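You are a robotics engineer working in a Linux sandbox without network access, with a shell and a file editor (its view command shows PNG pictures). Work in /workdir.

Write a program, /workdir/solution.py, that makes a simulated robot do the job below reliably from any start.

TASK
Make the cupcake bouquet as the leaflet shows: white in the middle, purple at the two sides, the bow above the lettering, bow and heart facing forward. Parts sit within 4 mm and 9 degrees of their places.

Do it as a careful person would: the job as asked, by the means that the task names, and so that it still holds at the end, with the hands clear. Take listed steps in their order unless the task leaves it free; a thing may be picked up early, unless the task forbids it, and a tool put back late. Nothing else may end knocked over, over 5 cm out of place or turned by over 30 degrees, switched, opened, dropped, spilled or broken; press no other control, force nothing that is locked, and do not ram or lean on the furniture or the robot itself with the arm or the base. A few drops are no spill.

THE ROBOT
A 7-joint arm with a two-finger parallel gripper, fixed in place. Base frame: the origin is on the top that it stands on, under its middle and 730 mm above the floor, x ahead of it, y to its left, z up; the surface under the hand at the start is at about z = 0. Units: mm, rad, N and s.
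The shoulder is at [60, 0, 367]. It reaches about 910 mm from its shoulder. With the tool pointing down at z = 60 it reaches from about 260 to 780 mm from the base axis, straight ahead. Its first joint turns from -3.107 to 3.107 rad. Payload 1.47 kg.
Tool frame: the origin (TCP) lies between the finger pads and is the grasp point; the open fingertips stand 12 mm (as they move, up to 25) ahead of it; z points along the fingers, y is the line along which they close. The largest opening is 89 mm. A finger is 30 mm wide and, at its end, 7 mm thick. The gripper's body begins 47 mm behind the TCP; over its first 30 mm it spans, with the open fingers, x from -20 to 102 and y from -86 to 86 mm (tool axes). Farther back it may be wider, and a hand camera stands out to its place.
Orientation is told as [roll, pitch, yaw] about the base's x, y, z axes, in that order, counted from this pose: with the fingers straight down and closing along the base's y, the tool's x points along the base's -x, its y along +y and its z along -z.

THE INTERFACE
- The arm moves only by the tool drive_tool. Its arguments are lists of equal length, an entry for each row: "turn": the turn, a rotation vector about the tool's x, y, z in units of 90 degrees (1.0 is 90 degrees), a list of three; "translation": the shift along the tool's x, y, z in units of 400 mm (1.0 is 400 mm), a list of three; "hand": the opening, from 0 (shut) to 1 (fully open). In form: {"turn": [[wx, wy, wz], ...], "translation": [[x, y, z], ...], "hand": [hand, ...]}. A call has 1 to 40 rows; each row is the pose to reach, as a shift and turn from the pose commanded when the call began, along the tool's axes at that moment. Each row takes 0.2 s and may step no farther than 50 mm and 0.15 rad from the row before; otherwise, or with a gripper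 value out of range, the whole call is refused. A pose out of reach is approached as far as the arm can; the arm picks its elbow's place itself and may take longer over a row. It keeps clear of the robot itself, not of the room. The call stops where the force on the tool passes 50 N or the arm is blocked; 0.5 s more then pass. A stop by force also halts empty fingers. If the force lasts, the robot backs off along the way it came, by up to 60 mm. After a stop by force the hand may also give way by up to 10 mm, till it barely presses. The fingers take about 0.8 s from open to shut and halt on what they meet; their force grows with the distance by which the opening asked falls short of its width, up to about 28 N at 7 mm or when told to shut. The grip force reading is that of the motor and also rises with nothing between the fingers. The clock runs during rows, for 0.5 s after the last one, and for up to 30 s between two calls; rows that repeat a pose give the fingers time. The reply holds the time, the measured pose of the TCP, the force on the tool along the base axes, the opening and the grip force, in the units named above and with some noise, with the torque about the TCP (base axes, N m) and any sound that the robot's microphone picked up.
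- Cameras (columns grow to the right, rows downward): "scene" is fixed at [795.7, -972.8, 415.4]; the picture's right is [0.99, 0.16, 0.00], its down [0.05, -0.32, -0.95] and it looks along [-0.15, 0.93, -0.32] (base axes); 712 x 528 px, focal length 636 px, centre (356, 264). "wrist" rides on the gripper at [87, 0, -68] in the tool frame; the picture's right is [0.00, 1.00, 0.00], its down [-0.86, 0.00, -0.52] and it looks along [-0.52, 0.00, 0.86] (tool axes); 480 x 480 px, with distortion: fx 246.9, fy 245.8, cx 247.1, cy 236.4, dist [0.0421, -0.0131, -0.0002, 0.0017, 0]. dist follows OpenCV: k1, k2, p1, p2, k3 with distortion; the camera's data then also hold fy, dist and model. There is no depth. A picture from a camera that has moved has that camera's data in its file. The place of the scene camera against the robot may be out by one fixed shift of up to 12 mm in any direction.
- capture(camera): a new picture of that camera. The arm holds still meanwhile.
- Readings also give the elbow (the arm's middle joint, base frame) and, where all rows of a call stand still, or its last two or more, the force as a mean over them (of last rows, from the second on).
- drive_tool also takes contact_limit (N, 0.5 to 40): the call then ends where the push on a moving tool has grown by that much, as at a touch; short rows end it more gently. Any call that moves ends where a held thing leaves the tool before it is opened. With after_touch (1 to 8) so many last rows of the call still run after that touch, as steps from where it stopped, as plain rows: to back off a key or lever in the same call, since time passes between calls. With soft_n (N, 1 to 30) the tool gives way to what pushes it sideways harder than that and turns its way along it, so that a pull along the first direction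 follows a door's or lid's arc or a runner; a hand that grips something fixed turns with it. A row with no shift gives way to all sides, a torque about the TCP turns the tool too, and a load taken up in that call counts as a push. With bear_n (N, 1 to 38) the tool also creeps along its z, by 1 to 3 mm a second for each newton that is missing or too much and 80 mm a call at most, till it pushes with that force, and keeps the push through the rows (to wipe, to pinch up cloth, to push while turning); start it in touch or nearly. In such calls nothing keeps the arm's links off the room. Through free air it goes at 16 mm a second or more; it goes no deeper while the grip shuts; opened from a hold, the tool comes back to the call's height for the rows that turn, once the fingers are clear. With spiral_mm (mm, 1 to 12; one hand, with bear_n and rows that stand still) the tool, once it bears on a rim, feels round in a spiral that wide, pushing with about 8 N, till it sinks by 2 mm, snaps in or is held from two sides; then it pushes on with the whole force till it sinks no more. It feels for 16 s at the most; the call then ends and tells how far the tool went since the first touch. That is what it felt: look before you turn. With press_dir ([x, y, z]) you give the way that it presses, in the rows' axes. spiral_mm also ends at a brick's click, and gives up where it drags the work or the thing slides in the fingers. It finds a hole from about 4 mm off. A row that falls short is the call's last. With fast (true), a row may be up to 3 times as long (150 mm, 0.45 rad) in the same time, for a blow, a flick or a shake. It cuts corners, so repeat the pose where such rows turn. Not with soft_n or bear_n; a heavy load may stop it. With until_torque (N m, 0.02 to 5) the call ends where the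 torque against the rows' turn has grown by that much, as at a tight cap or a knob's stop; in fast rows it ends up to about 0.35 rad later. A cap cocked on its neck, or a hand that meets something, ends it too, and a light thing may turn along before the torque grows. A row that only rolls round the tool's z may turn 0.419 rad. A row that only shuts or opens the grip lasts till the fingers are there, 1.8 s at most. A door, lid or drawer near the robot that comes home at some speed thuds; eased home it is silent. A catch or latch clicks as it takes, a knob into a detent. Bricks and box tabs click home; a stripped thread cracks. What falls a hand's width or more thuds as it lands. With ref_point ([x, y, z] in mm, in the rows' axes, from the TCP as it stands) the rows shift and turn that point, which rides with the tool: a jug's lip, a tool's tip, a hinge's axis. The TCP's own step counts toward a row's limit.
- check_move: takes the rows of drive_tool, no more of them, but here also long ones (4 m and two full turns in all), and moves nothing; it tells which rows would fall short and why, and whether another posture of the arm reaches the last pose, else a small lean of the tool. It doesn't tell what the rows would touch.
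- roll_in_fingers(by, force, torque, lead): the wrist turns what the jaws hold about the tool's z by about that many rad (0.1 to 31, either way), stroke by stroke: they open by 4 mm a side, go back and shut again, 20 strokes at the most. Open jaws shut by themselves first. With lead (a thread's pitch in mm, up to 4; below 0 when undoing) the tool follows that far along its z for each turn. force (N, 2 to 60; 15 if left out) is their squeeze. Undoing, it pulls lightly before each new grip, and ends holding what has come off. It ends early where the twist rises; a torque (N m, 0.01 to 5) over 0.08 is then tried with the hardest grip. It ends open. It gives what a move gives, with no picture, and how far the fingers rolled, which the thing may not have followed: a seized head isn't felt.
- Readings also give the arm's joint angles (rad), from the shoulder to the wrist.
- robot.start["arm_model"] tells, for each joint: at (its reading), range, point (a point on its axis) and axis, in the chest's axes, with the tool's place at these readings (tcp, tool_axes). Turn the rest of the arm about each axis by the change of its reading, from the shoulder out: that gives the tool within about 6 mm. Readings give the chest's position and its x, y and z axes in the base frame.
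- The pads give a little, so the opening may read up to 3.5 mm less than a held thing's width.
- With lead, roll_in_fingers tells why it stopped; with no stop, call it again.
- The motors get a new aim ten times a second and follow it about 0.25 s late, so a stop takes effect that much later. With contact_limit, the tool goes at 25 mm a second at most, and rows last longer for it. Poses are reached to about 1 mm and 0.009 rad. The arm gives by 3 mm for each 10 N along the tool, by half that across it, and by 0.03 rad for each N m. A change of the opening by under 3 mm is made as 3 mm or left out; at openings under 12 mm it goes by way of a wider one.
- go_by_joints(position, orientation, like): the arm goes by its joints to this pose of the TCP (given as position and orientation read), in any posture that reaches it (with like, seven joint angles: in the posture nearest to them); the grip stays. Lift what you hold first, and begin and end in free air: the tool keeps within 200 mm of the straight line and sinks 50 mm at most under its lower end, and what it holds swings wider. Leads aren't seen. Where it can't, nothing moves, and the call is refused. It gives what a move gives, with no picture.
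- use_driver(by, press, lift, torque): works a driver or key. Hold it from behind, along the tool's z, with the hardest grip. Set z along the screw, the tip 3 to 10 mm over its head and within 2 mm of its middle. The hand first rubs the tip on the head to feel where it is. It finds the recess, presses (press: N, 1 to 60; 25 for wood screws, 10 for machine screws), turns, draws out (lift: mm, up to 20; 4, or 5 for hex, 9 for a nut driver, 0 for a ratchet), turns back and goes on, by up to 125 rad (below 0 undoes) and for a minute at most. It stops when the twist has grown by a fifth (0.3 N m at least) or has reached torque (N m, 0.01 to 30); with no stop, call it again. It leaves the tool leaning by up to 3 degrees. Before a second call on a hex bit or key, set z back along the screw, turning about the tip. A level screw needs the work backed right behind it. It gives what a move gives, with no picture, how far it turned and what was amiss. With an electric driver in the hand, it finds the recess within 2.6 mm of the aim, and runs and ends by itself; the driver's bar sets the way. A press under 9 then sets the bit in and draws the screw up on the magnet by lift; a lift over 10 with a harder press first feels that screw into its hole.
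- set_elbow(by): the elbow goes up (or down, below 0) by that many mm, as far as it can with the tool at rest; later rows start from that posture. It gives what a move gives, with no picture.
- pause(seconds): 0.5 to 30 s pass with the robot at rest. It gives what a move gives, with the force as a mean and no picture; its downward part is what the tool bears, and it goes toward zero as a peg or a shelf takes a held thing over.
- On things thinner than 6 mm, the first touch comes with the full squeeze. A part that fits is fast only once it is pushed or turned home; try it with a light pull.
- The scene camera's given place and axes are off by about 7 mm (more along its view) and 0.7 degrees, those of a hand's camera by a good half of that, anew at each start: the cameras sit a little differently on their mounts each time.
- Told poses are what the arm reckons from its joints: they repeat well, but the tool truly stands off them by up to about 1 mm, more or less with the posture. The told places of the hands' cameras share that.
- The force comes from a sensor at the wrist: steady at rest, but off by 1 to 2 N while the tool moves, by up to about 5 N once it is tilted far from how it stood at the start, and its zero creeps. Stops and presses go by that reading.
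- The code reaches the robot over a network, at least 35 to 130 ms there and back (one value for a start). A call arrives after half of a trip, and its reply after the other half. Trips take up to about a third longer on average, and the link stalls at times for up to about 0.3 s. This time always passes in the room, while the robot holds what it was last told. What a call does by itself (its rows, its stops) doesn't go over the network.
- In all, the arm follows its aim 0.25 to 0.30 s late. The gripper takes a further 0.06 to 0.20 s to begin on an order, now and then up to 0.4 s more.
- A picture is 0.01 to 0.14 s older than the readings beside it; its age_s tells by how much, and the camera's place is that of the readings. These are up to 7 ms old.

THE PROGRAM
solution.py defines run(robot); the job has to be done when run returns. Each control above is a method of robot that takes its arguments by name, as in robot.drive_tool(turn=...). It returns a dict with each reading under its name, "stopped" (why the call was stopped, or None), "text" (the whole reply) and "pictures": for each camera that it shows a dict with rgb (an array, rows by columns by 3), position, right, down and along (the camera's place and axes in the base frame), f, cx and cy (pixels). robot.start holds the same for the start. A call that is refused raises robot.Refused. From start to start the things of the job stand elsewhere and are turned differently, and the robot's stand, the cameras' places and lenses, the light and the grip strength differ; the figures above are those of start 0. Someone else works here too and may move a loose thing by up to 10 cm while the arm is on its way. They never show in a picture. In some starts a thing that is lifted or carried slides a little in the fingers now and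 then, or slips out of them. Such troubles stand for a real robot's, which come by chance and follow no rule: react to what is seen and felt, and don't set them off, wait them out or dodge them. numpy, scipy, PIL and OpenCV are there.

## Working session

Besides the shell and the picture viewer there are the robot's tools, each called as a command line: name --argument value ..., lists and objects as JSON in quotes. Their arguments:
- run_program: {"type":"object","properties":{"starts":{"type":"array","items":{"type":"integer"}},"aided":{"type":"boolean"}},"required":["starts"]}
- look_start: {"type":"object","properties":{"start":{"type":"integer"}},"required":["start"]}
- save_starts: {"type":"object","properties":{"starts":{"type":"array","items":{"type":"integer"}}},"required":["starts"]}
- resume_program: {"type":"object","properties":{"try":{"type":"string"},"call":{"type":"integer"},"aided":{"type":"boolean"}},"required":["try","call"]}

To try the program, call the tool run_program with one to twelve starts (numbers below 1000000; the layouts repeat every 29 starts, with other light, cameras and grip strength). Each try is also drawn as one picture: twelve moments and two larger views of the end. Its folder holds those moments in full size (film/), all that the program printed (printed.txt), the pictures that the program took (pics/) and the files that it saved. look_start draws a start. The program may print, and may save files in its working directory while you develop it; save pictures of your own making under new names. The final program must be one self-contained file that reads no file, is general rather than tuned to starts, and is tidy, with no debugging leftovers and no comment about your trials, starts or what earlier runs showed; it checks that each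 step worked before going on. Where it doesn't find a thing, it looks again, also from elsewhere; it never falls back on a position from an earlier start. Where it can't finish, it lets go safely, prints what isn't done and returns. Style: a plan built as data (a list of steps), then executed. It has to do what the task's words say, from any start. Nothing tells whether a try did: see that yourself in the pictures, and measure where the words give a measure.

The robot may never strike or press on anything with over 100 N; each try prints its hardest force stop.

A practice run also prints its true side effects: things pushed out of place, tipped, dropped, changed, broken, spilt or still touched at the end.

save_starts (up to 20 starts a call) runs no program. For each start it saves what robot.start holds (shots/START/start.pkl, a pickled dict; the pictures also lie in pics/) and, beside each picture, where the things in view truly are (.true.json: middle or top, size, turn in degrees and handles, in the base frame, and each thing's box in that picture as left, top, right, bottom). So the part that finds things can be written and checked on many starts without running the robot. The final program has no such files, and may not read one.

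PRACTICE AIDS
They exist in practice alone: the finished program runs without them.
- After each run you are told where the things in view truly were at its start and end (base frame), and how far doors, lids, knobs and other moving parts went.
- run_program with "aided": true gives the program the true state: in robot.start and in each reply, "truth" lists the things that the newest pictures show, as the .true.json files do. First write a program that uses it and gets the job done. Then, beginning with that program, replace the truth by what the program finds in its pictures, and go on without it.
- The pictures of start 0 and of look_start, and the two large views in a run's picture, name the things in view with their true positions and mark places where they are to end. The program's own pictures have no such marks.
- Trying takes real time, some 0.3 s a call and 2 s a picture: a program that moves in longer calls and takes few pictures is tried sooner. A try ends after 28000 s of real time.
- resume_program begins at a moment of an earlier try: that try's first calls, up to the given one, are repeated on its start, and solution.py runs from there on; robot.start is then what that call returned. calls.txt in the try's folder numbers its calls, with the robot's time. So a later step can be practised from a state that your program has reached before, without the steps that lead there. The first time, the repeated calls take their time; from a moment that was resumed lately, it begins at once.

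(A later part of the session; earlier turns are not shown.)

```bash
cd /workdir && cat src/80_job.py
```

```text
# ---------------------------------------------------------------- doing the job

ATTEMPTS = 6


def camera_at(eye, sight, up):
    return pose(eye, axes_along(sight, np.cross(sight, up)))


def sweep(start, shift):
    """Camera poses that cover the table: along an inner ring and back along an outer one."""
    rings = [(480, 470, -26, np.linspace(-100, 80, 5)), (490, 550, 11, np.linspace(75, -105, 7))]
    cameras = []
    for radius, height, lean, azimuths in rings:
        for azimuth in azimuths[::-1] if start > 0 else azimuths:
            outward = about(2, (azimuth + shift) * DEG) @ X
            sight = outward * math.sin(lean * DEG) - Z * math.cos(lean * DEG)
            cameras.append(camera_at(SHOULDER * X + radius * outward + height * Z, sight, outward))
    return cameras


def stand(thing, views, others, reach):
    """A part fitted as standing quite upright, with its score. A pick off the pot can stand only in the rack."""
    start = Thing(thing.kind, pose(thing.middle, axes_along(Z, thing.pose[:3, 0] + 1e-3 * X)) @ pose(-thing.kind.middle))
    spread = UPRIGHT.copy()
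    if thing.kind in PICKS and not on_pot(thing):
        start.pose[2, 3], spread[2] = RACK.middle[2], 0.15
    return best_fit([start], views, others, spread, reach)


def refit(thing, views, others):
    """A loose part as close views show it, with its score. One that stands nearly upright is taken to stand quite so."""
    fits = [best_fit([thing], views, others, LOOSE / 2, reach) for reach in (3, 6)]
    if angle_between(thing.axis, Z) < 25 * DEG:
        fits += [stand(thing, views, others, reach) for reach in (3, 6)]
    if max(score for _, score in fits) < SURE:
        fits.append(settle(thing.kind, thing.middle, views, others, lowest(thing) - 10 if on_pot(thing) else 0))
    seen, score = max(fits, key=lambda pair: pair[1])
    if angle_between(seen.axis, Z) < (20 if seen.kind in PICKS and not on_pot(seen) else 6) * DEG:
        seen, _ = stand(seen, views, others, 4)
    return seen, score


class Held:
    """A part in the fingers: its pose in the tool's frame, and its shape as the pads squeeze it."""

    def __init__(self, kind, hold, at, opening):
        self.kind, self.hold, self.pose = kind, hold, at
        self.squeeze = inv(at) @ np.diag([1, 1 if kind in PICKS else opening / hold.width, 1, 1]) @ at

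    def thing(self, tool, seated=False):
        parts = [part.moved(self.squeeze) for part in (as_seated(self.kind) if seated else self.kind).parts]
        return Thing(Kind(self.kind.name, parts, self.kind.middle[2]), tool @ self.pose)

    def seen_in(self, view, seated):
        """The part as a view shows it, and the score of that.

        One view tells little along its line of sight, so the part is expected to slide downward or to swivel,
        and the farther, the plainer the view has to show it.
        """
        start = self.thing(view.tool, seated)
        downward = max(math.atan2(-view.tool[2, 0], -view.tool[2, 2]), -10 * DEG)
        frame = pose(start.middle, view.tool[:3, :3] @ about(1, downward))
        spread = np.array([0.08, 0.4, 1.2, 0.005, 0.04, 0.005])
        fits = [best_fit([start], [view], [], spread, 4, frame)]
        if fits[0][1] < SURE or apart(fits[0][0].pose, start.pose)[0] > 2:
            for drop, pitch in itertools.product((-5, 0, 5, 10), (-0.3, -0.12, 0, 0.12, 0.3)):
                slid = Thing(start.kind, frame @ pose(drop * Z, about(1, pitch)) @ inv(frame) @ start.pose)
                fits.append(best_fit([slid], [view], [], spread * (1, 1, 3, 1, 3, 1), 6, frame))
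        doubts = [0.04 * (i > 0) + np.dot(apart(frame, thing.pose @ inv(start.pose) @ frame), (0.005, 0.4))
                  for i, (thing, _) in enumerate(fits)]
        return fits[np.argmax([score for _, score in fits] - np.array(doubts))]

    def gauge(self, view):
        """Finds how a pick has slid and swivelled from where its stick and its head end, seen against the rack."""
        def moved(x):
            return pivot @ turn(1, x[0] / 100) @ inv(pivot) @ self.pose @ pose(x[1] * Z)

        def misfit(x):
            tops = [view.project(apply(view.tool @ moved(x), part.points))[:, 1].min() for part in self.kind.parts]
            return norm(np.r_[pixels[ends.argmax(1), 1] - (tops[0], min(tops[1:])), 0.3 * x[1]]) ** 2

        pivot = pose(apply(self.pose, self.kind.middle))
        pixels = view.project(apply(view.tool, np.linspace((-120, 0, 60), (60, 0, 60), 300)))
        head, stick, wood = (likeness(sample(view.rgb, pixels), c) for c in (self.kind.parts[1].colour, 'white', 'wood'))
        before = np.r_[np.zeros(9), np.ones(8) / 8]
        ends = np.array([np.convolve(inner, before, 'same') * np.convolve(outer, before[::-1], 'same')
                         for inner, outer in ((stick, wood), (head, stick))])
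        print('   gauge', ends.max(1), minimize(misfit, np.zeros(2)).x, file=_LOG)
        if ends.max(1).min() > 0.4:
            self.pose = moved(minimize(misfit, np.zeros(2)).x)

    def balls(self):
        return np.array([np.r_[apply(self.pose, z * Z), radius] for z, radius in BULK[self.kind]])


class Job:
    def __init__(self, robot):
        self.robot, self.arm, self.table = robot, Arm(robot), Table()
        self.mount = inv(self.arm.tool) @ camera_pose(robot.start['pictures']['wrist'])
        self.lens = self.held = self.lost = None
        self.failed = []  # tool poses at which something went wrong

    # looking

    def picture(self):
        return self.robot.capture(camera='wrist')['pictures']['wrist']

    def view(self, picture):
        view = View(picture, self.lens, self.arm.opening)
        return view.without([self.held.thing(view.tool)]) if self.held else view

    def look(self):
        return self.view(self.picture())

    def sweep_pictures(self, shift=0):
        start = bearing(self.arm.tool[:3, 3])
        self.stand_back()
        pictures = []
        for posture in postures(np.array(sweep(start, shift)) @ inv(self.mount), samples=181):
            with contextlib.suppress(NoWay):
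                self.go(posture)
                pictures.append(self.picture())
        return pictures

    def views_of(self, point, distance, slant, count):
        """Views of a point from several sides, each from the handiest pose that is clear."""
        views = []
        for side in around(count) + bearing(point) + math.pi:
            sights = [about(2, side + turned) @ about(1, math.pi - slant * share * DEG) @ Z
                      for turned in (0, -0.5, 0.5) for share in (1, 0.4, -0.4)]
            tools = np.array([camera_at(point - sight * (distance + back), sight, about(2, side + math.pi + roll) @ X)
                              for back in (0, 50, 120) for sight in sights for roll in around(12)]) @ inv(self.mount)
            q = postures(tools)
            tools, q = tools[np.isfinite(q[:, 0])], q[np.isfinite(q[:, 0])]
            eyes = (tools @ self.mount)[:, :3, 3]
            cost = awkwardness(q) + norm(eyes - point + sights[0] * distance, axis=1) / 40 + tools[:, :2, 0] @ sights[0][:2]
            cost[clearance(*robot_balls(q, self.hand()), self.table.things()) < 30] = np.inf
            if np.isfinite(cost).any():
                with contextlib.suppress(NoWay):
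                    self.go(q[cost.argmin()])
                    views.append(self.look())
        return views

    def begin(self):
        """Finds everything on the table and calibrates the camera, on the fingers and then on the pot."""
        table = self.table
        self.arm.slide(pose(Z * max(400 - self.arm.tool[2, 3], 0)) @ self.arm.tool, pace=40)
        pictures = [self.robot.start['pictures']['wrist']] + self.sweep_pictures()
        self.lens = lens_from_fingers(pictures, self.mount)
        views = [self.view(picture) for picture in pictures]
        table.update(views)
        self.find_missing(POT)
        views += self.inspect_pot()
        agreeing = [view for view in views if view.shows(table.pot.middle) and table.pot_stands_at(table.pot.pose, [view])]
        table.pot = fit(table.pot, agreeing, table.around_pot(), FLAT, 6, calibrate=True)
        table.refine(table.loose + [table.rack], views)

    def find_missing(self, kind, near=None):
        """Looks again, first around a place and then over the whole table, until none of a kind is missing."""
        held = self.held.kind if self.held else None
        if near is not None:
            self.table.update(self.views_of(np.r_[near[:2], 40], 380, 20, 3), held)
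        for shift in (15, -12):
            if self.table.missing(held)[kind]:
                self.table.update([self.view(picture) for picture in self.sweep_pictures(shift)], held)

    def inspect_pot(self):
        """Places the pot from close views, and gives those views."""
        table = self.table
        for _ in range(3):
            if not table.pot:
                break
            views = self.views_of(table.pot.middle + 25 * Z, 200 if table.done else 170, 24, 3)
            table.update_pot(views[-1:])
            views = [view for view in views if not table.gone(table.pot, [view], table.things(but=table.pot))]
            pot = fit(Thing(table.bouquet(), table.pot.pose), views, table.around_pot(), FLAT, 5)
            if len(views) > 1 and all(table.pot_stands_at(pot.pose, [view]) for view in views):
                table.pot.pose = pot.pose
                return views
            if not views:
                self.find_missing(POT, table.pot.middle)
        raise Trouble('the pot was not found')

    # moving

    def hand(self):
        """Balls that fill the hand and what it holds."""
        balls = hand_balls(self.arm.opening)
        return np.r_[balls, self.held.balls()] if self.held else balls

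    def go(self, posture):
        for _ in range(4):
            if self.arm.travel(posture, self.hand(), self.table.things()):
                return
            if not self.held:
                break
            self.measure_held()
        raise Trouble('the arm was stopped on its way')

    def go_to_work(self, hover, tool):
        """Goes to the posture from which a tool pose is reached, and shuns that pose if there is no way."""
        try:
            self.go(hover)
        except NoWay:
            self.failed.append(tool)
            raise

    def stand_back(self):
        self.go(postures([neutral(bearing(self.arm.tool[:3, 3]))])[0])

    def withdraw(self, direction, distance):
        """Goes straight away, carrying on after stops that a sliding part causes."""
        goal = pose(direction * distance) @ self.arm.tool
        for _ in range(3):
            if self.arm.slide(goal, pace=12) < 5 or not self.arm.stopped:
                return

    # taking a part

    def choose(self, things, targets):
        """The thing that is easiest to bring to one of the targets and the grips that would do, or None."""
        useful = list(useful_grips(things[0].kind, targets, self.table.things(but=things[0] if on_pot(things[0]) else None)))
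        grips = {thing: grip for thing in things if (grip := self.grip_for(thing, useful))}
        return (min(grips, key=lambda thing: grips[thing].cost), useful) if grips else None

    def grip_for(self, thing, useful):
        return best_grip(thing, useful, self.mount[:3, 3], self.table.things(but=thing), self.failed)

    def sight(self, thing, views):
        """Brings the pose of a loose part up to date from close views."""
        others = self.table.things(but=thing)
        seen, score = refit(thing, views, others)
        if score < LIKELY or self.table.gone(seen, views[-1:], others):
            self.table.forget(thing)
            raise Lost(thing.kind, thing.middle)
        thing.pose = seen.pose
        return score

    def approach(self, thing, useful):
        """Brings the open hand over a part, looks at it and its neighbours, and gives the grip and the views."""
        table, views = self.table, []
        if angle_between(thing.axis, Z) > 12 * DEG:
            views = self.views_of(thing.middle, 190, 30, 3)
            self.sight(thing, views)
        for _ in range(3):
            grip = self.grip_for(thing, useful)
            if not grip:
                break
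            print('   grip', f'cost {grip.cost:.1f} w {grip.hold.width} open {grip.opening} lean {math.asin(-grip.tool[2, 0]) / DEG:.0f}', grip.posture, file=_LOG)
            self.arm.grip(grip.opening)
            self.go_to_work(grip.posture, thing.pose @ grip.tool)
            views.append(self.look())
            self.sight(thing, views)
            nearby = [other for other in table.loose + [table.rack]
                      if other and other is not thing and norm(other.middle - thing.middle) < 130 + other.kind.radius]
            for other in nearby:
                if table.gone(other, views[-1:], table.things(but=other)):
                    table.forget(other)
                    raise Lost(other.kind, other.middle)
            if np.isfinite(taking_costs(thing, grip.tool[None], grip.opening, self.mount[:3, 3], table.things(but=thing))[0][0]):
                distance, angle = apart(self.arm.tool, thing.pose @ grip.tool @ pose(-HOVER * Z))
                if distance < 20 and angle < 12 * DEG:
                    return grip, views
        raise Trouble(f'the {thing.kind.name} cannot be gripped')

    def close_on(self, thing, grip, views):
        """Feels the way down around a part, centres on it by a last look and shuts the fingers."""
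        arm = self.arm
        arm.slide(thing.pose @ grip.tool @ pose(-45 * Z))
        if arm.slide(thing.pose @ grip.tool, pace=5, contact_limit=5) > 2.5:
            self.failed.append(thing.pose @ grip.tool)
            raise Trouble(f'the hand did not get to the {thing.kind.name}')
        self.sight(thing, views + [self.look()])
        distance, angle = apart(arm.tool, thing.pose @ grip.tool)
        if distance > 7 or angle > 10 * DEG:
            raise Trouble(f'the {thing.kind.name} has shifted')
        if distance > 1.2 or angle > 1.5 * DEG:
            arm.slide(thing.pose @ grip.tool, pace=3, contact_limit=5)
        for opening in grip.hold.squeeze:
            arm.grip(opening)
        arm.await_steady_grip()
        if abs(arm.opening - grip.hold.width + 1) > 4 and thing.kind not in CUPCAKES:
            self.failed.append(arm.tool)
            raise Trouble(f'the fingers missed the {thing.kind.name}')

    def take(self, thing, useful):
        arm = self.arm
        grip, views = self.approach(thing, useful)
        try:
            self.close_on(thing, grip, views)
        except Trouble:
            arm.grip(grip.opening)
            self.withdraw(-arm.tool[:3, 2], HOVER)
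            raise
        self.table.forget(thing)
        off_centre = (inv(arm.tool) @ thing.pose @ grip.tool)[:3, 3] * (1, 0, 1)
        self.held = Held(thing.kind, grip.hold, pose(off_centre) @ inv(grip.tool), arm.opening)
        self.withdraw(way_out(thing), LIFT)
        self.measure_held()

    def measure_held(self, seated=False):
        """Sees how the part sits in the fingers, and gives the view, in which it is then masked out.

        A pick shows too little of itself for that, so it is only felt to be there.
        """
        arm, kind = self.arm, self.held.kind
        view = View(self.picture(), self.lens, arm.opening)
        start = self.held.thing(view.tool)
        seen, score = (start, 0) if kind in PICKS else self.held.seen_in(view, seated)
        felt = arm.opening > arm.asked + (0.5 if kind in CUPCAKES else 2) and arm.grip_force > 0.7
        print('   held', f'{score:.2f}', self.arm.opening, self.arm.grip_force, (seen.middle - start.middle) @ view.tool[:3, :3], untwist(seen.pose @ inv(start.pose))[3:] @ view.tool[:3, :3] / DEG, 'NOTE' if norm(seen.middle - start.middle) > 2.5 or 0 < score < 0.35 else '', file=_LOG)
        if not felt and (kind not in CUPCAKES or score < FAINT):
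            self.held = None
            raise Lost(kind, start.middle)
        if score > FAINT and max(norm(seen.middle - start.middle), apart(seen.pose, start.pose)[0]) > 1:
            self.held.pose = inv(view.tool) @ seen.pose
        return view.without([seen])

    def gauge_pick(self):
        """Measures the held pick over the rack, against whose wood its stick shows, unless its head hides that."""
        pick = self.held.thing(np.eye(4))
        if self.table.rack and angle_between(pick.axis, self.mount[:3, 3] - pick.middle) > 30 * DEG:
            if self.hover_over(self.table.rack.pose @ pose(block((0, 35), (0, -15), [10]))) is not None:
                self.held.gauge(View(self.picture(), self.lens))

    def fetch(self, step):
        """Takes a part for a step. One that no grip can bring to its place is first set down in a handier way."""
        table, kind = self.table, step.kind
        for _ in range(3):
            if not any(thing.kind is kind for thing in table.loose):
                self.find_missing(kind)
            things = [thing for thing in table.loose if thing.kind is kind]
            things = [thing for thing in things if on_pot(thing)] or things
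            if not things:
                raise Trouble(f'no {kind.name} was found')
            if choice := self.choose(things, table.seated(step).pose[None]):
                return self.take(*choice)
            choices = (self.choose(things, lying_poses(kind, table.free_spot(), tilt)) for tilt in SET_DOWN[kind])
            if not (choice := next(filter(None, choices), None)):
                break
            self.take(*choice)
            self.put_down()
        raise Trouble(f'no {kind.name} can be gripped')

    # putting a part in its place

    def locate_seat(self, step, views):
        """Where a step's part has to go as these views see it, which cancels what the arm is off by just here."""
        table = self.table
        others = table.things(but=table.pot)
        pot = fit(table.pot, views, others, (1.5, 1.5, 0.5, 0.002, 0.002, 0.012), 5)
        target = pot.pose @ seat(step)
        print('   pot', round(evidence(Thing(table.bouquet(), pot.pose), views[-1:], table.around_pot()), 2), untwist(inv(table.pot.pose) @ pot.pose) / (1, 1, 1, DEG, DEG, DEG), file=_LOG)
        if not table.pot_stands_at(pot.pose, views[-1:]) or apart(pot.pose, table.pot.pose)[0] > 3:
            raise Lost(POT, table.pot.middle)
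        if step.kind in CUPCAKES:
            under = Step(1, CUP, step.socket)
            cup = fit(Thing(CUP, pot.pose @ seat(under)), views, table.things(but=under), (1, 1, 0.3, 0.01, 0.01, 0.01), 3)
            target = cup.pose @ inv(seat(under)) @ seat(step)
        return target

    def hover_over(self, targets):
        """Carries the held part over the handiest of the targets, and gives the pose that it is to take, or None."""
        grip = inv(self.held.pose)
        ends, (costs,), (hovers,) = placings(self.held.kind, grip[None], self.held.hold.width, targets, self.table.things())
        costs += 0.15 * norm(hovers - self.arm.joints, axis=1) + sum(8 * alike(ends @ grip, tool) for tool in self.failed)
        if not np.isfinite(costs).any():
            return None
        best = np.nanargmin(costs)
        self.go_to_work(hovers[best], ends[best] @ grip)
        return ends[best]

    def lower_into(self, step, target):
        """Lowers the held part into its place and tells whether it went in.

        A stem that lands on the socket's rim is let slide down the chamfer.
        """
        arm, axis = self.arm, target[:3, 2]

        def height():
            return (arm.tool @ self.held.pose - target)[:3, 3] @ axis

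        touch = dict(contact_limit=3) if step.kind in CUPCAKES else dict(contact_limit=8, soft_n=1.8)
        arm.slide(target @ inv(self.held.pose), pace=1.8, **touch)
        if step.kind not in CUPCAKES and height() > 12:
            self.measure_held()
            arm.bear(-axis, bear_n=5, soft_n=1.2)
            arm.slide(pose(-height() * axis) @ arm.tool, pace=1.8, **touch)
        self.measure_held(seated=True)
        if step.kind in PICKS:
            return height() < 12 and self.resists(-self.table.seated(step).pose[:3, 1])
        foot = arm.tool @ self.held.pose
        return height() < 3.5 and apart(foot, target)[0] < 7 and angle_between(foot[:3, 2], axis) < 10 * DEG

    def resists(self, direction):
        """Whether the held pick resists a light push, as it does once its stick is in the socket."""
        home = self.arm.aim
        left = self.arm.slide(pose(9 * direction) @ home, pace=0.6, contact_limit=2)
        print('   tug', 9 - left, bool(self.arm.stopped), file=_LOG)
        self.arm.slide(home)
        return left > 2

    def insert(self, step):
        """Puts the held part in its place, and tells whether it went in."""
        arm = self.arm
        planned = self.table.seated(step).pose
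        end = self.hover_over(planned[None])
        if end is None:
            self.put_down()
            raise Trouble(f'the {step.kind.name} needs another grip')
        spin, depth = inv(planned) @ end, SEAT_DEPTH[step.kind]
        views = [self.measure_held()]
        target = self.locate_seat(step, views) @ spin
        top = arm.tool[:3, 3]
        try:
            for x, y in NUDGES[step.kind]:
                if arm.slide(target @ pose((x, y, depth + 12)) @ inv(self.held.pose), pace=5, contact_limit=3) > 5:
                    break
                target = self.locate_seat(step, views + [self.measure_held()]) @ spin
                arm.slide(target @ pose((x, y, depth + 4)) @ inv(self.held.pose), pace=4, contact_limit=3)
                if self.lower_into(step, target @ pose((x, y, 0))):
                    self.release()
                    self.table.done.append(step)
                    return True
                self.withdraw(target[:3, 2], depth + 8 - (arm.tool @ self.held.pose - target)[:3, 3] @ target[:3, 2])
            self.failed.append(target @ inv(self.held.pose))
            return False
        finally:
            self.withdraw(target[:3, 2], (top - arm.tool[:3, 3]) @ target[:3, 2])

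    def put_down(self):
        """Sets the held part down on a free spot of the table."""
        kind = self.held.kind
        for tilt in SET_DOWN[kind]:
            end = self.hover_over(lying_poses(kind, self.table.free_spot(), tilt))
            if end is not None:
                self.measure_held()
                self.arm.slide(end @ inv(self.held.pose), pace=3, contact_limit=3)
                self.table.loose.append(Thing(kind, self.arm.tool @ self.held.pose))
                self.release()
                return self.withdraw(Z, HOVER)
        raise Trouble(f'the {kind.name} cannot be set down')

    def release(self):
        self.arm.grip(self.held.hold.width + RELEASE)
        self.held = None

    # checking

    def sits_right(self, step, views):
        wanted = self.table.seated(step)
        seen, score = best_fit([wanted], views, self.table.things(but=step), LOOSE / 4, 5)
        print('   seat', step.kind.name, step.socket, len(views), f'score {score:.2f} tilt {angle_between(seen.axis, wanted.axis) / DEG:.1f} {apart(seen.pose, wanted.pose)[1] / DEG:.1f}', apply(inv(wanted.pose), seen.middle) - seen.kind.middle, '' if score > LIKELY and in_place(seen, wanted) else 'NOTE', file=_LOG)
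        return score > LIKELY and in_place(seen, wanted)

    def check_seat(self, step, views):
        """Makes sure that a step's part sits in its place; if further views deny it, the part is sought anew."""
        if not self.sits_right(step, views) and not self.sits_right(step, self.inspect_pot()):
            self.table.done.remove(step)
            raise Lost(step.kind, self.table.seated(step).middle)

    def review(self):
        views = self.inspect_pot()
        for step in [step for step in self.table.done if step.kind is not CUP]:
            self.check_seat(step, views)

    # working through the plan

    def recover(self):
        """Seeks what was last found to be gone."""
        lost, self.lost = self.lost, None
        if lost and lost.kind is POT:
            self.inspect_pot()
        elif lost:
            self.find_missing(lost.kind, lost.place)

    def attempt(self, step):
        if self.held and self.held.kind is not step.kind:
            self.put_down()
        if not self.held:
            self.fetch(step)
        if not self.insert(step):
            if step.kind in PICKS:
                self.gauge_pick()
            raise Trouble(f'the {step.kind.name} did not go in')
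        self.check_seat(step, [self.look()])

    def next_step(self, plan, failures):
        """Stage follows stage; a step that fails waits until the others of its stage have had their turn."""
        def urgency(step):
            return step.stage, bool(self.held) and self.held.kind is not step.kind, failures[step] // 2

        return min((step for step in plan if step not in self.table.done), key=urgency, default=None)

    def execute(self, plan):
        failures = Counter()
        while True:
            step = None
            try:
                self.recover()
                step = self.next_step(plan, failures)
                if not step:
                    return self.review()
                self.attempt(step)
            except Trouble as trouble:
                self.lost = trouble if isinstance(trouble, Lost) else None
                failures[step] += 1
                if failures[step] == ATTEMPTS:
                    raise

    def finish(self):
        """Leaves the hand empty and clear of everything."""
        with contextlib.suppress(Trouble):
            if self.held:
                self.put_down()
        with contextlib.suppress(Trouble):
            self.stand_back()


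def run(robot):
    job = Job(robot)
    try:
        job.begin()
        job.execute(PLAN)
    except (Trouble, robot.Refused) as trouble:
        left = [f'{step.kind.name} ({step.socket})' for step in PLAN if step not in job.table.done]
        print(f'Stopped because {trouble}. Not done: {", ".join(left) or "the last check"}.')
    job.finish()
```

```bash
cd /workdir && cat src/10_geometry.py src/20_kinematics.py src/30_shapes.py
```

```text
"""Builds the cupcake bouquet: seven stem cups, seven cupcakes, then the heart and the bow.

Everything is found with the wrist camera, by fitting shape models to the edges in its pictures.
Grips and paths are chosen with a model of the arm and of what stands on the table.
Lengths are in mm, angles in rad, forces in N.
"""
import contextlib
import copy
import functools
import itertools
import math
from collections import Counter, namedtuple

import cv2
import numpy as np
from scipy.optimize import minimize
from scipy.spatial.transform import Rotation


# ---------------------------------------------------------------- poses (4 x 4 matrices)

X, Y, Z = np.eye(3)
DEG = math.pi / 180


def unit(v):
    v = np.asarray(v, float)
    return v / (np.linalg.norm(v, axis=-1, keepdims=True) + 1e-12)


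def wrap(angle):
    return (angle + math.pi) % (2 * math.pi) - math.pi


def around(count):
    return np.arange(count) * 2 * math.pi / count


def about(axis, angle):
    """Rotation matrices about coordinate axis 0, 1 or 2."""
    angle = np.asarray(angle, float)
    i, j = (axis + 1) % 3, (axis + 2) % 3
    m = np.zeros(angle.shape + (3, 3))
    m[..., axis, axis] = 1
    m[..., i, i] = m[..., j, j] = np.cos(angle)
    m[..., j, i] = np.sin(angle)
    m[..., i, j] = -m[..., j, i]
    return m


def pose(place=(0, 0, 0), axes=np.eye(3)):
    place = np.asarray(place, float)
    t = np.zeros(np.broadcast_shapes(place.shape[:-1], axes.shape[:-2]) + (4, 4))
    t[..., :3, :3], t[..., :3, 3], t[..., 3, 3] = axes, place, 1
    return t


def turn(axis, angle):
    return pose(axes=about(axis, angle))


def twist(vector):
    """The pose given by a shift and a rotation vector."""
    return pose(vector[:3], Rotation.from_rotvec(vector[3:6]).as_matrix())


def untwist(t):
    return np.r_[t[:3, 3], Rotation.from_matrix(t[:3, :3]).as_rotvec()]


def axes_along(z, x_hint):
    z = unit(z)
    x = unit(x_hint - z * (x_hint @ z))
    return np.c_[x, np.cross(z, x), z]


def apply(t, points):
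    return np.asarray(points, float) @ t[:3, :3].T + t[:3, 3]


def angle_between(a, b):
    return math.acos(np.clip(unit(a) @ unit(b), -1, 1))


def apart(a, b):
    """Distance and angle between two poses."""
    step = untwist(inv(a) @ b)
    return norm(step[:3]), norm(step[3:])


inv, norm = np.linalg.inv, np.linalg.norm


# ---------------------------------------------------------------- the arm's shape

SHOULDER = np.array([60.0, 0, 367])
UPPER_ARM = np.array([52.5, 0, 293])
FOREARM = np.array([-77.5, 0, 342.5])
WRIST_TO_TCP = np.array([-76.0, 0, 246.8])
FLANGE_AXES = np.diag([-1.0, -1, 1])
DOWN_AXES = np.diag([-1.0, 1, -1])
JOINT_MIN = np.array([-3.054, -2.024, -3.054, 0.4, -3.054, -1.658, -3.054])  # 0.4: elbow straight
JOINT_MAX = np.array([3.054, 2.059, 3.054, 3.159, 3.054, 3.106, 3.054])
FULL_OPENING = 89.0


def forward(q):
    """Tool pose, elbow and wrist for joint angles (..., 7)."""
    q = np.moveaxis(np.asarray(q, float), -1, 0)
    upper = about(2, q[0]) @ about(1, q[1]) @ about(2, q[2])
    fore = upper @ about(1, q[3])
    hand = fore @ about(2, q[4]) @ about(1, q[5])
    elbow = SHOULDER + upper @ UPPER_ARM
    wrist = elbow + fore @ FOREARM
    return pose(wrist + hand @ WRIST_TO_TCP, hand @ about(2, q[6]) @ FLANGE_AXES), elbow, wrist


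def joint_solutions(tools, samples):
    """Postures for tool poses (n, 4, 4), sampled over the last joint, and the pose each is for."""
    index = np.repeat(np.arange(len(tools)), samples)
    q7 = np.tile(np.linspace(-2.95, 2.95, samples), len(tools))
    hand = tools[index, :3, :3] @ FLANGE_AXES @ about(2, -q7)
    reach = np.einsum('nji,nj->ni', hand, tools[index, :3, 3] - SHOULDER) - WRIST_TO_TCP
    a, b = norm(UPPER_ARM), norm(FOREARM)
    with np.errstate(invalid='ignore', divide='ignore'):
        bend = np.arccos(((reach ** 2).sum(1) - a * a - b * b) / (2 * a * b))
        q4 = angle_between(UPPER_ARM, FOREARM) + bend
        span = about(1, -q4) @ UPPER_ARM + FOREARM
        roll = np.arcsin(-reach[:, 1] / span[:, 0])
    ok = np.isfinite(roll)
    index, q7, hand, reach, q4, span, roll = (v[ok] for v in (index, q7, hand, reach, q4, span, roll))
    found = []
    for q5 in (roll, wrap(math.pi - roll)):
        q6 = wrap(np.arctan2(span[:, 0] * np.cos(q5), span[:, 2]) - np.arctan2(reach[:, 0], reach[:, 2]))
        m = hand @ about(1, -q6) @ about(2, -q5) @ about(1, -q4)
        for s in (1, -1):
            found.append(np.c_[np.arctan2(s * m[:, 1, 2], s * m[:, 0, 2]),
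                               s * np.arccos(np.clip(m[:, 2, 2], -1, 1)),
                               np.arctan2(s * m[:, 2, 1], -s * m[:, 2, 0]), q4, q5, q6, q7])
    q, index = np.vstack(found), np.tile(index, 4)
    ok = (joint_room(q) > 0.08).all(1)
    return q[ok], index[ok]


def joint_room(q):
    return np.minimum(q - JOINT_MIN, JOINT_MAX - q)


def awkwardness(q):
    """Low with the elbow up, the wrist bent forward and every joint far from its ends."""
    cramped = (np.maximum(0, 1 - joint_room(q) / 0.45) ** 2).sum(-1)
    straight = np.exp(-(np.maximum(q[..., 5] + 0.17, 0) / 0.3) ** 2)
    return 1.5 * q[..., 2] ** 2 + 0.25 * q[..., 4] ** 2 + 0.03 * q[..., 6] ** 2 + 4 * cramped + 3 * straight


def postures(tools, near=None, samples=90):
    """The best posture for each tool pose, if asked close to a given one; NaN where there is none."""
    tools = np.asarray(tools)
    q, index = joint_solutions(tools, samples)
    cost = awkwardness(q)
    if near is not None:
        cost = 0.1 * cost + ((q - np.broadcast_to(near, (len(tools), 7))[index]) ** 2).sum(1)
    order = np.lexsort((cost, index))
    solved, first = np.unique(index[order], return_index=True)
    best = np.full((len(tools), 7), np.nan)
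    best[solved] = q[order[first]]
    return best


def fingertip(opening):
    """How far ahead of the TCP the fingertips stand: they swing on links 55 mm long."""
    return math.sqrt(55 ** 2 - (opening / 2 - 9) ** 2) - 30


def hand_balls(opening):
    """Balls (x, y, z, radius) that fill the fingers, the gripper and its camera, in tool axes."""
    half, tip = opening / 2, fingertip(opening)
    finger = [(x, half + 3.5, tip - back, 3.8) for x in (-11.5, -4, 4, 11.5) for back in (3.5, 10)]
    finger += [(x, half + 6.5, tip - back, 7.5) for x in (-8, 8) for back in (19, 31)]
    finger += [(x, half + 11, tip - 46, 11) for x in (-5, 5)]
    finger += [(0, half + 21, tip - 64, 12), (0, half + 32, tip - 85, 11)]
    side = finger + [(0, 31, -68, 24), (0, 40, -58, 14), (0, 22, -100, 31), (0, 15, -135, 37)]
    middle = [(0, 0, -68, 24), (-38, 0, -100, 22), (-38, 0, -120, 22), (93, 0, -78, 23),
              (68, 0, -104, 10), (50, 0, -122, 10), (0, 0, -175, 41), (0, 0, -215, 43), (0, 0, -255, 45)]
    return np.array(side + [(x, -y, z, r) for x, y, z, r in side] + middle, float)


def robot_balls(q, hand):
    """Centres (n, k, 3) and radii (k) of the balls that fill the hand and the arm in postures q."""
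    tool, elbow, wrist = forward(q)
    centres = hand[:, :3] @ tool[:, :3, :3].transpose(0, 2, 1) + tool[:, None, :3, 3]
    share = np.linspace(0, 1, 7)[:, None]
    forearm = elbow[:, None] * (1 - share) + wrist[:, None] * share
    return np.concatenate([centres, forearm], 1), np.r_[hand[:, 3], 62, 62, 58, 55, 52, 52, 55]


# ---------------------------------------------------------------- shapes, made of convex parts

DIRECTIONS = np.array([Z, -Z] + [about(2, a) @ about(1, b) @ Z for a in around(24) for b in around(24)[1:12]])
FAR = 45.0  # clearances above this are not told apart


class Part:
    """A convex piece of a thing. The outlines of traced parts are sought in the pictures.

    A part of the colour 'hollow' is the dark mouth of an opening and is seen from one side only.
    """

    def __init__(self, points, colour=None, traced=True, facing=None, layer=0):
        self.points, self.colour, self.facing, self.layer = points, colour, facing, layer
        self.traced = traced and colour is not None
        self.centre = (points.min(0) + points.max(0)) / 2
        self.radius = norm(points - self.centre, axis=1).max()
        self.support = (points @ DIRECTIONS.T).max(0)

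    def moved(self, t):
        facing = None if self.facing is None else t[:3, :3] @ self.facing
        return Part(apply(t, self.points), self.colour, self.traced, facing, self.layer)


def lathe(*profile, sides=32):
    return np.array([(r * math.cos(a), r * math.sin(a), z) for r, z in profile for a in around(sides)])


def block(xs, ys, zs):
    return np.array(list(itertools.product(xs, ys, zs)), float)


def slab(outline, thickness, side=1, bevel=0):
    outline = np.array(outline, float)
    face = outline - unit(outline - outline.mean(0)) * bevel
    return np.array([(side * x, y * s, z) for ring, y in ((outline, thickness / 2 - bevel), (face, thickness / 2))
                     for x, z in ring for s in (1, -1)])


class Kind:
    """A sort of thing. Its frame has the origin at its foot and z along its axis."""

    def __init__(self, name, parts, middle):
        self.name, self.parts, self.middle = name, parts, np.array([0, 0, middle], float)
        self.radius = max(norm(p.points - self.middle, axis=1).max() for p in parts)


class Thing:
    def __init__(self, kind, at):
        self.kind, self.pose = kind, at

    @property
    def middle(self):
        return apply(self.pose, self.kind.middle)

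    @property
    def axis(self):
        return self.pose[:3, 2]


def socket(azimuth, radius, height, tilt):
    """The frame of a socket's mouth on the pot, whose lettering faces -y."""
    return turn(2, (azimuth + 90) * DEG) @ pose((0, -radius, height), about(0, tilt * DEG))


ROUND_SOCKETS = {'right': socket(0, 66.2, 99.9, 24), 'back right': socket(60, 66.2, 99.9, 24),
                 'back left': socket(120, 66.2, 99.9, 24), 'left': socket(180, 66.2, 99.9, 24),
                 'front left': socket(240, 66.2, 99.9, 24), 'front right': socket(300, 66.2, 99.9, 24),
                 'middle': socket(0, 0, 117.5, 0)}
SQUARE_SOCKETS = {'back': socket(90, 66.8, 96.9, 0), 'front': socket(270, 81.4, 92.3, 35)}
SOCKETS = {**ROUND_SOCKETS, **SQUARE_SOCKETS}


def pot_parts():
    parts = [Part(lathe((66, 0), (81, 62), (81, 69))),
             Part(lathe((74.7, 69.0), (56, 80), (38, 87), (19, 91.5), sides=64), 'olive', layer=-20)]
    for name, mouth in SOCKETS.items():
        if name in ROUND_SOCKETS:
            tube, hole = lathe((8.5, -24), (8.5, 0)), lathe((4.6, -2.7))
        else:
            tube, hole = block((-6.5, 6.5), (-6.5, 6.5), (-25, 0)), block((-3.25, 3.25), (-3.25, 3.25), [-2.2])
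        parts += [Part(apply(mouth, tube), 'green', traced=False),
                  Part(apply(mouth, hole), 'hollow', facing=mouth[:3, 2])]
    return parts


def cupcake(colour):
    return Kind(colour + ' cupcake', [Part(lathe((17.5, 0), (24.4, 27), (23.4, 30)), 'golden'),
                                      Part(lathe((23.2, 32.4), (23.6, 34.2), (21.6, 40), (12, 46)), colour)], 28)


@functools.cache
def as_seated(kind):
    """What shows of a part in its place: a cupcake's foot is hidden, and its foil case mirrors the cup."""
    if kind not in CUPCAKES:
        return kind
    case, cake = lathe((20.3, 11), (23.9, 25)), lathe((23.9, 25), (24.4, 27), (23.4, 30))
    return Kind(kind.name, [Part(case), Part(cake, 'golden'), kind.parts[1]], 28)


def shaft(length):
    return Part(block((-2.8, 2.8), (-2.8, 2.8), (0, length)), 'white')


HEART_LOBE = [(0, 92.6), (22.3, 115), (24.7, 122.6), (22.2, 129.6), (17.5, 133.1), (12.2, 134.6), (6.5, 132.4), (0, 127)]
BOW_WING = [(2.8, 74.5), (21.8, 65.6), (27, 70), (27.1, 88), (22.7, 90.8), (3.3, 82.4)]
BOW_KNOT = [(x, z) for x in (-5.2, 5.2) for z in (71.6, 83.4)]
BOW_TAIL = [(1.7, 73), (6.3, 54.5), (16.4, 55.1), (5.7, 73.4)]
SHEET = pose((0, -96, 0), about(0, 59 * DEG))
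POSTS = [(x, y) for x in (-70, 0, 70, 140) for y in (-37, 37)] + [(-145, 37)]

POT = Kind('pot', pot_parts(), 80)
CUP = Kind('stem cup', [Part(lathe((4, 0), (4, 20)), 'green'), Part(lathe((24.8, 20.2), (25.1, 36.2)), 'green'),
                        Part(lathe((22.6, 36.2)), 'hollow', facing=Z)], 28.5)
CUPCAKES = WHITE, PINK, PURPLE = cupcake('white'), cupcake('pink'), cupcake('purple')
HEART = Kind('heart', [shaft(94)] + [Part(slab(HEART_LOBE, 12, side), 'red') for side in (1, -1)], 120)
BOW = Kind('bow', [shaft(72), Part(slab(BOW_KNOT, 13.4, bevel=2.2), 'pink')]
           + [Part(points, 'pink') for side in (1, -1)
              for points in (slab(BOW_WING, 11.4, side, 2.2), slab(BOW_TAIL, 2.8, side))], 78)
PICKS = HEART, BOW
BULK = {CUP: [(6, 7), (28, 27)], HEART: [(5, 6), (30, 8), (55, 8), (80, 10), (115, 29)],  # balls: height, radius
        BOW: [(5, 6), (30, 8), (77, 31)], **{kind: [(14, 23), (28, 26)] for kind in CUPCAKES}}
RACK = Kind('rack', [Part(block((-170, 170), (-70, 70), (0, 8)), 'wood', layer=-200)]
            + [Part(lathe((10, 8), (10, 30), sides=12) + (x, y, 0), 'wood', traced=False) for x, y in POSTS], 8)
LEAFLET = Kind('leaflet', [Part(np.r_[apply(SHEET, block((-218, 218), (-4, 310), (0, 6))),
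                                      block((-218, 218), [102], [0])], layer=-40)], 130)
FINGERS = Kind('fingers', [part for s in (1, -1) for part in (
    Part(block((-14.8, 14.8), (s * 44.4, s * 52), (-12, 12.1)), 'black'),
    Part(block((-20, 20), (s * 41, s * 65), (-28, -8)), layer=100))], 0)
STAND = Thing(Kind('stand', [Part(points) for points in (
    block((-130, 141), (-126, 216), (85, 119)), lathe((112, 0), (112, 85)),
    lathe((64, 119), (52, 300)) + (60, 0, 0), lathe((80, 300), (80, 430)) + (60, 0, 0),
    lathe((32, 119), (32, 1500)) + (-100, 170, 0))], 200), np.eye(4))


def clearance(centres, radii, things):
    """The least gap between balls (..., k) and the table or any of the things."""
    radii = np.broadcast_to(radii, centres.shape[:-1]).ravel()
    flat = centres.reshape(-1, 3)
    gap = np.minimum(flat[:, 2] - radii, FAR)
    for thing in things:
        near = np.flatnonzero(norm(flat - thing.middle, axis=1) - radii - thing.kind.radius < gap)
        local = apply(inv(thing.pose), flat[near])
        for part in thing.kind.parts:
            close = norm(local - part.centre, axis=1) - radii[near] - part.radius < gap[near]
            if part.facing is None and close.any():
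                i = near[close]
                gap[i] = np.minimum(gap[i], (local[close] @ DIRECTIONS.T - part.support).max(1) - radii[i])
    return gap.reshape(centres.shape[:-1]).min(-1)
```

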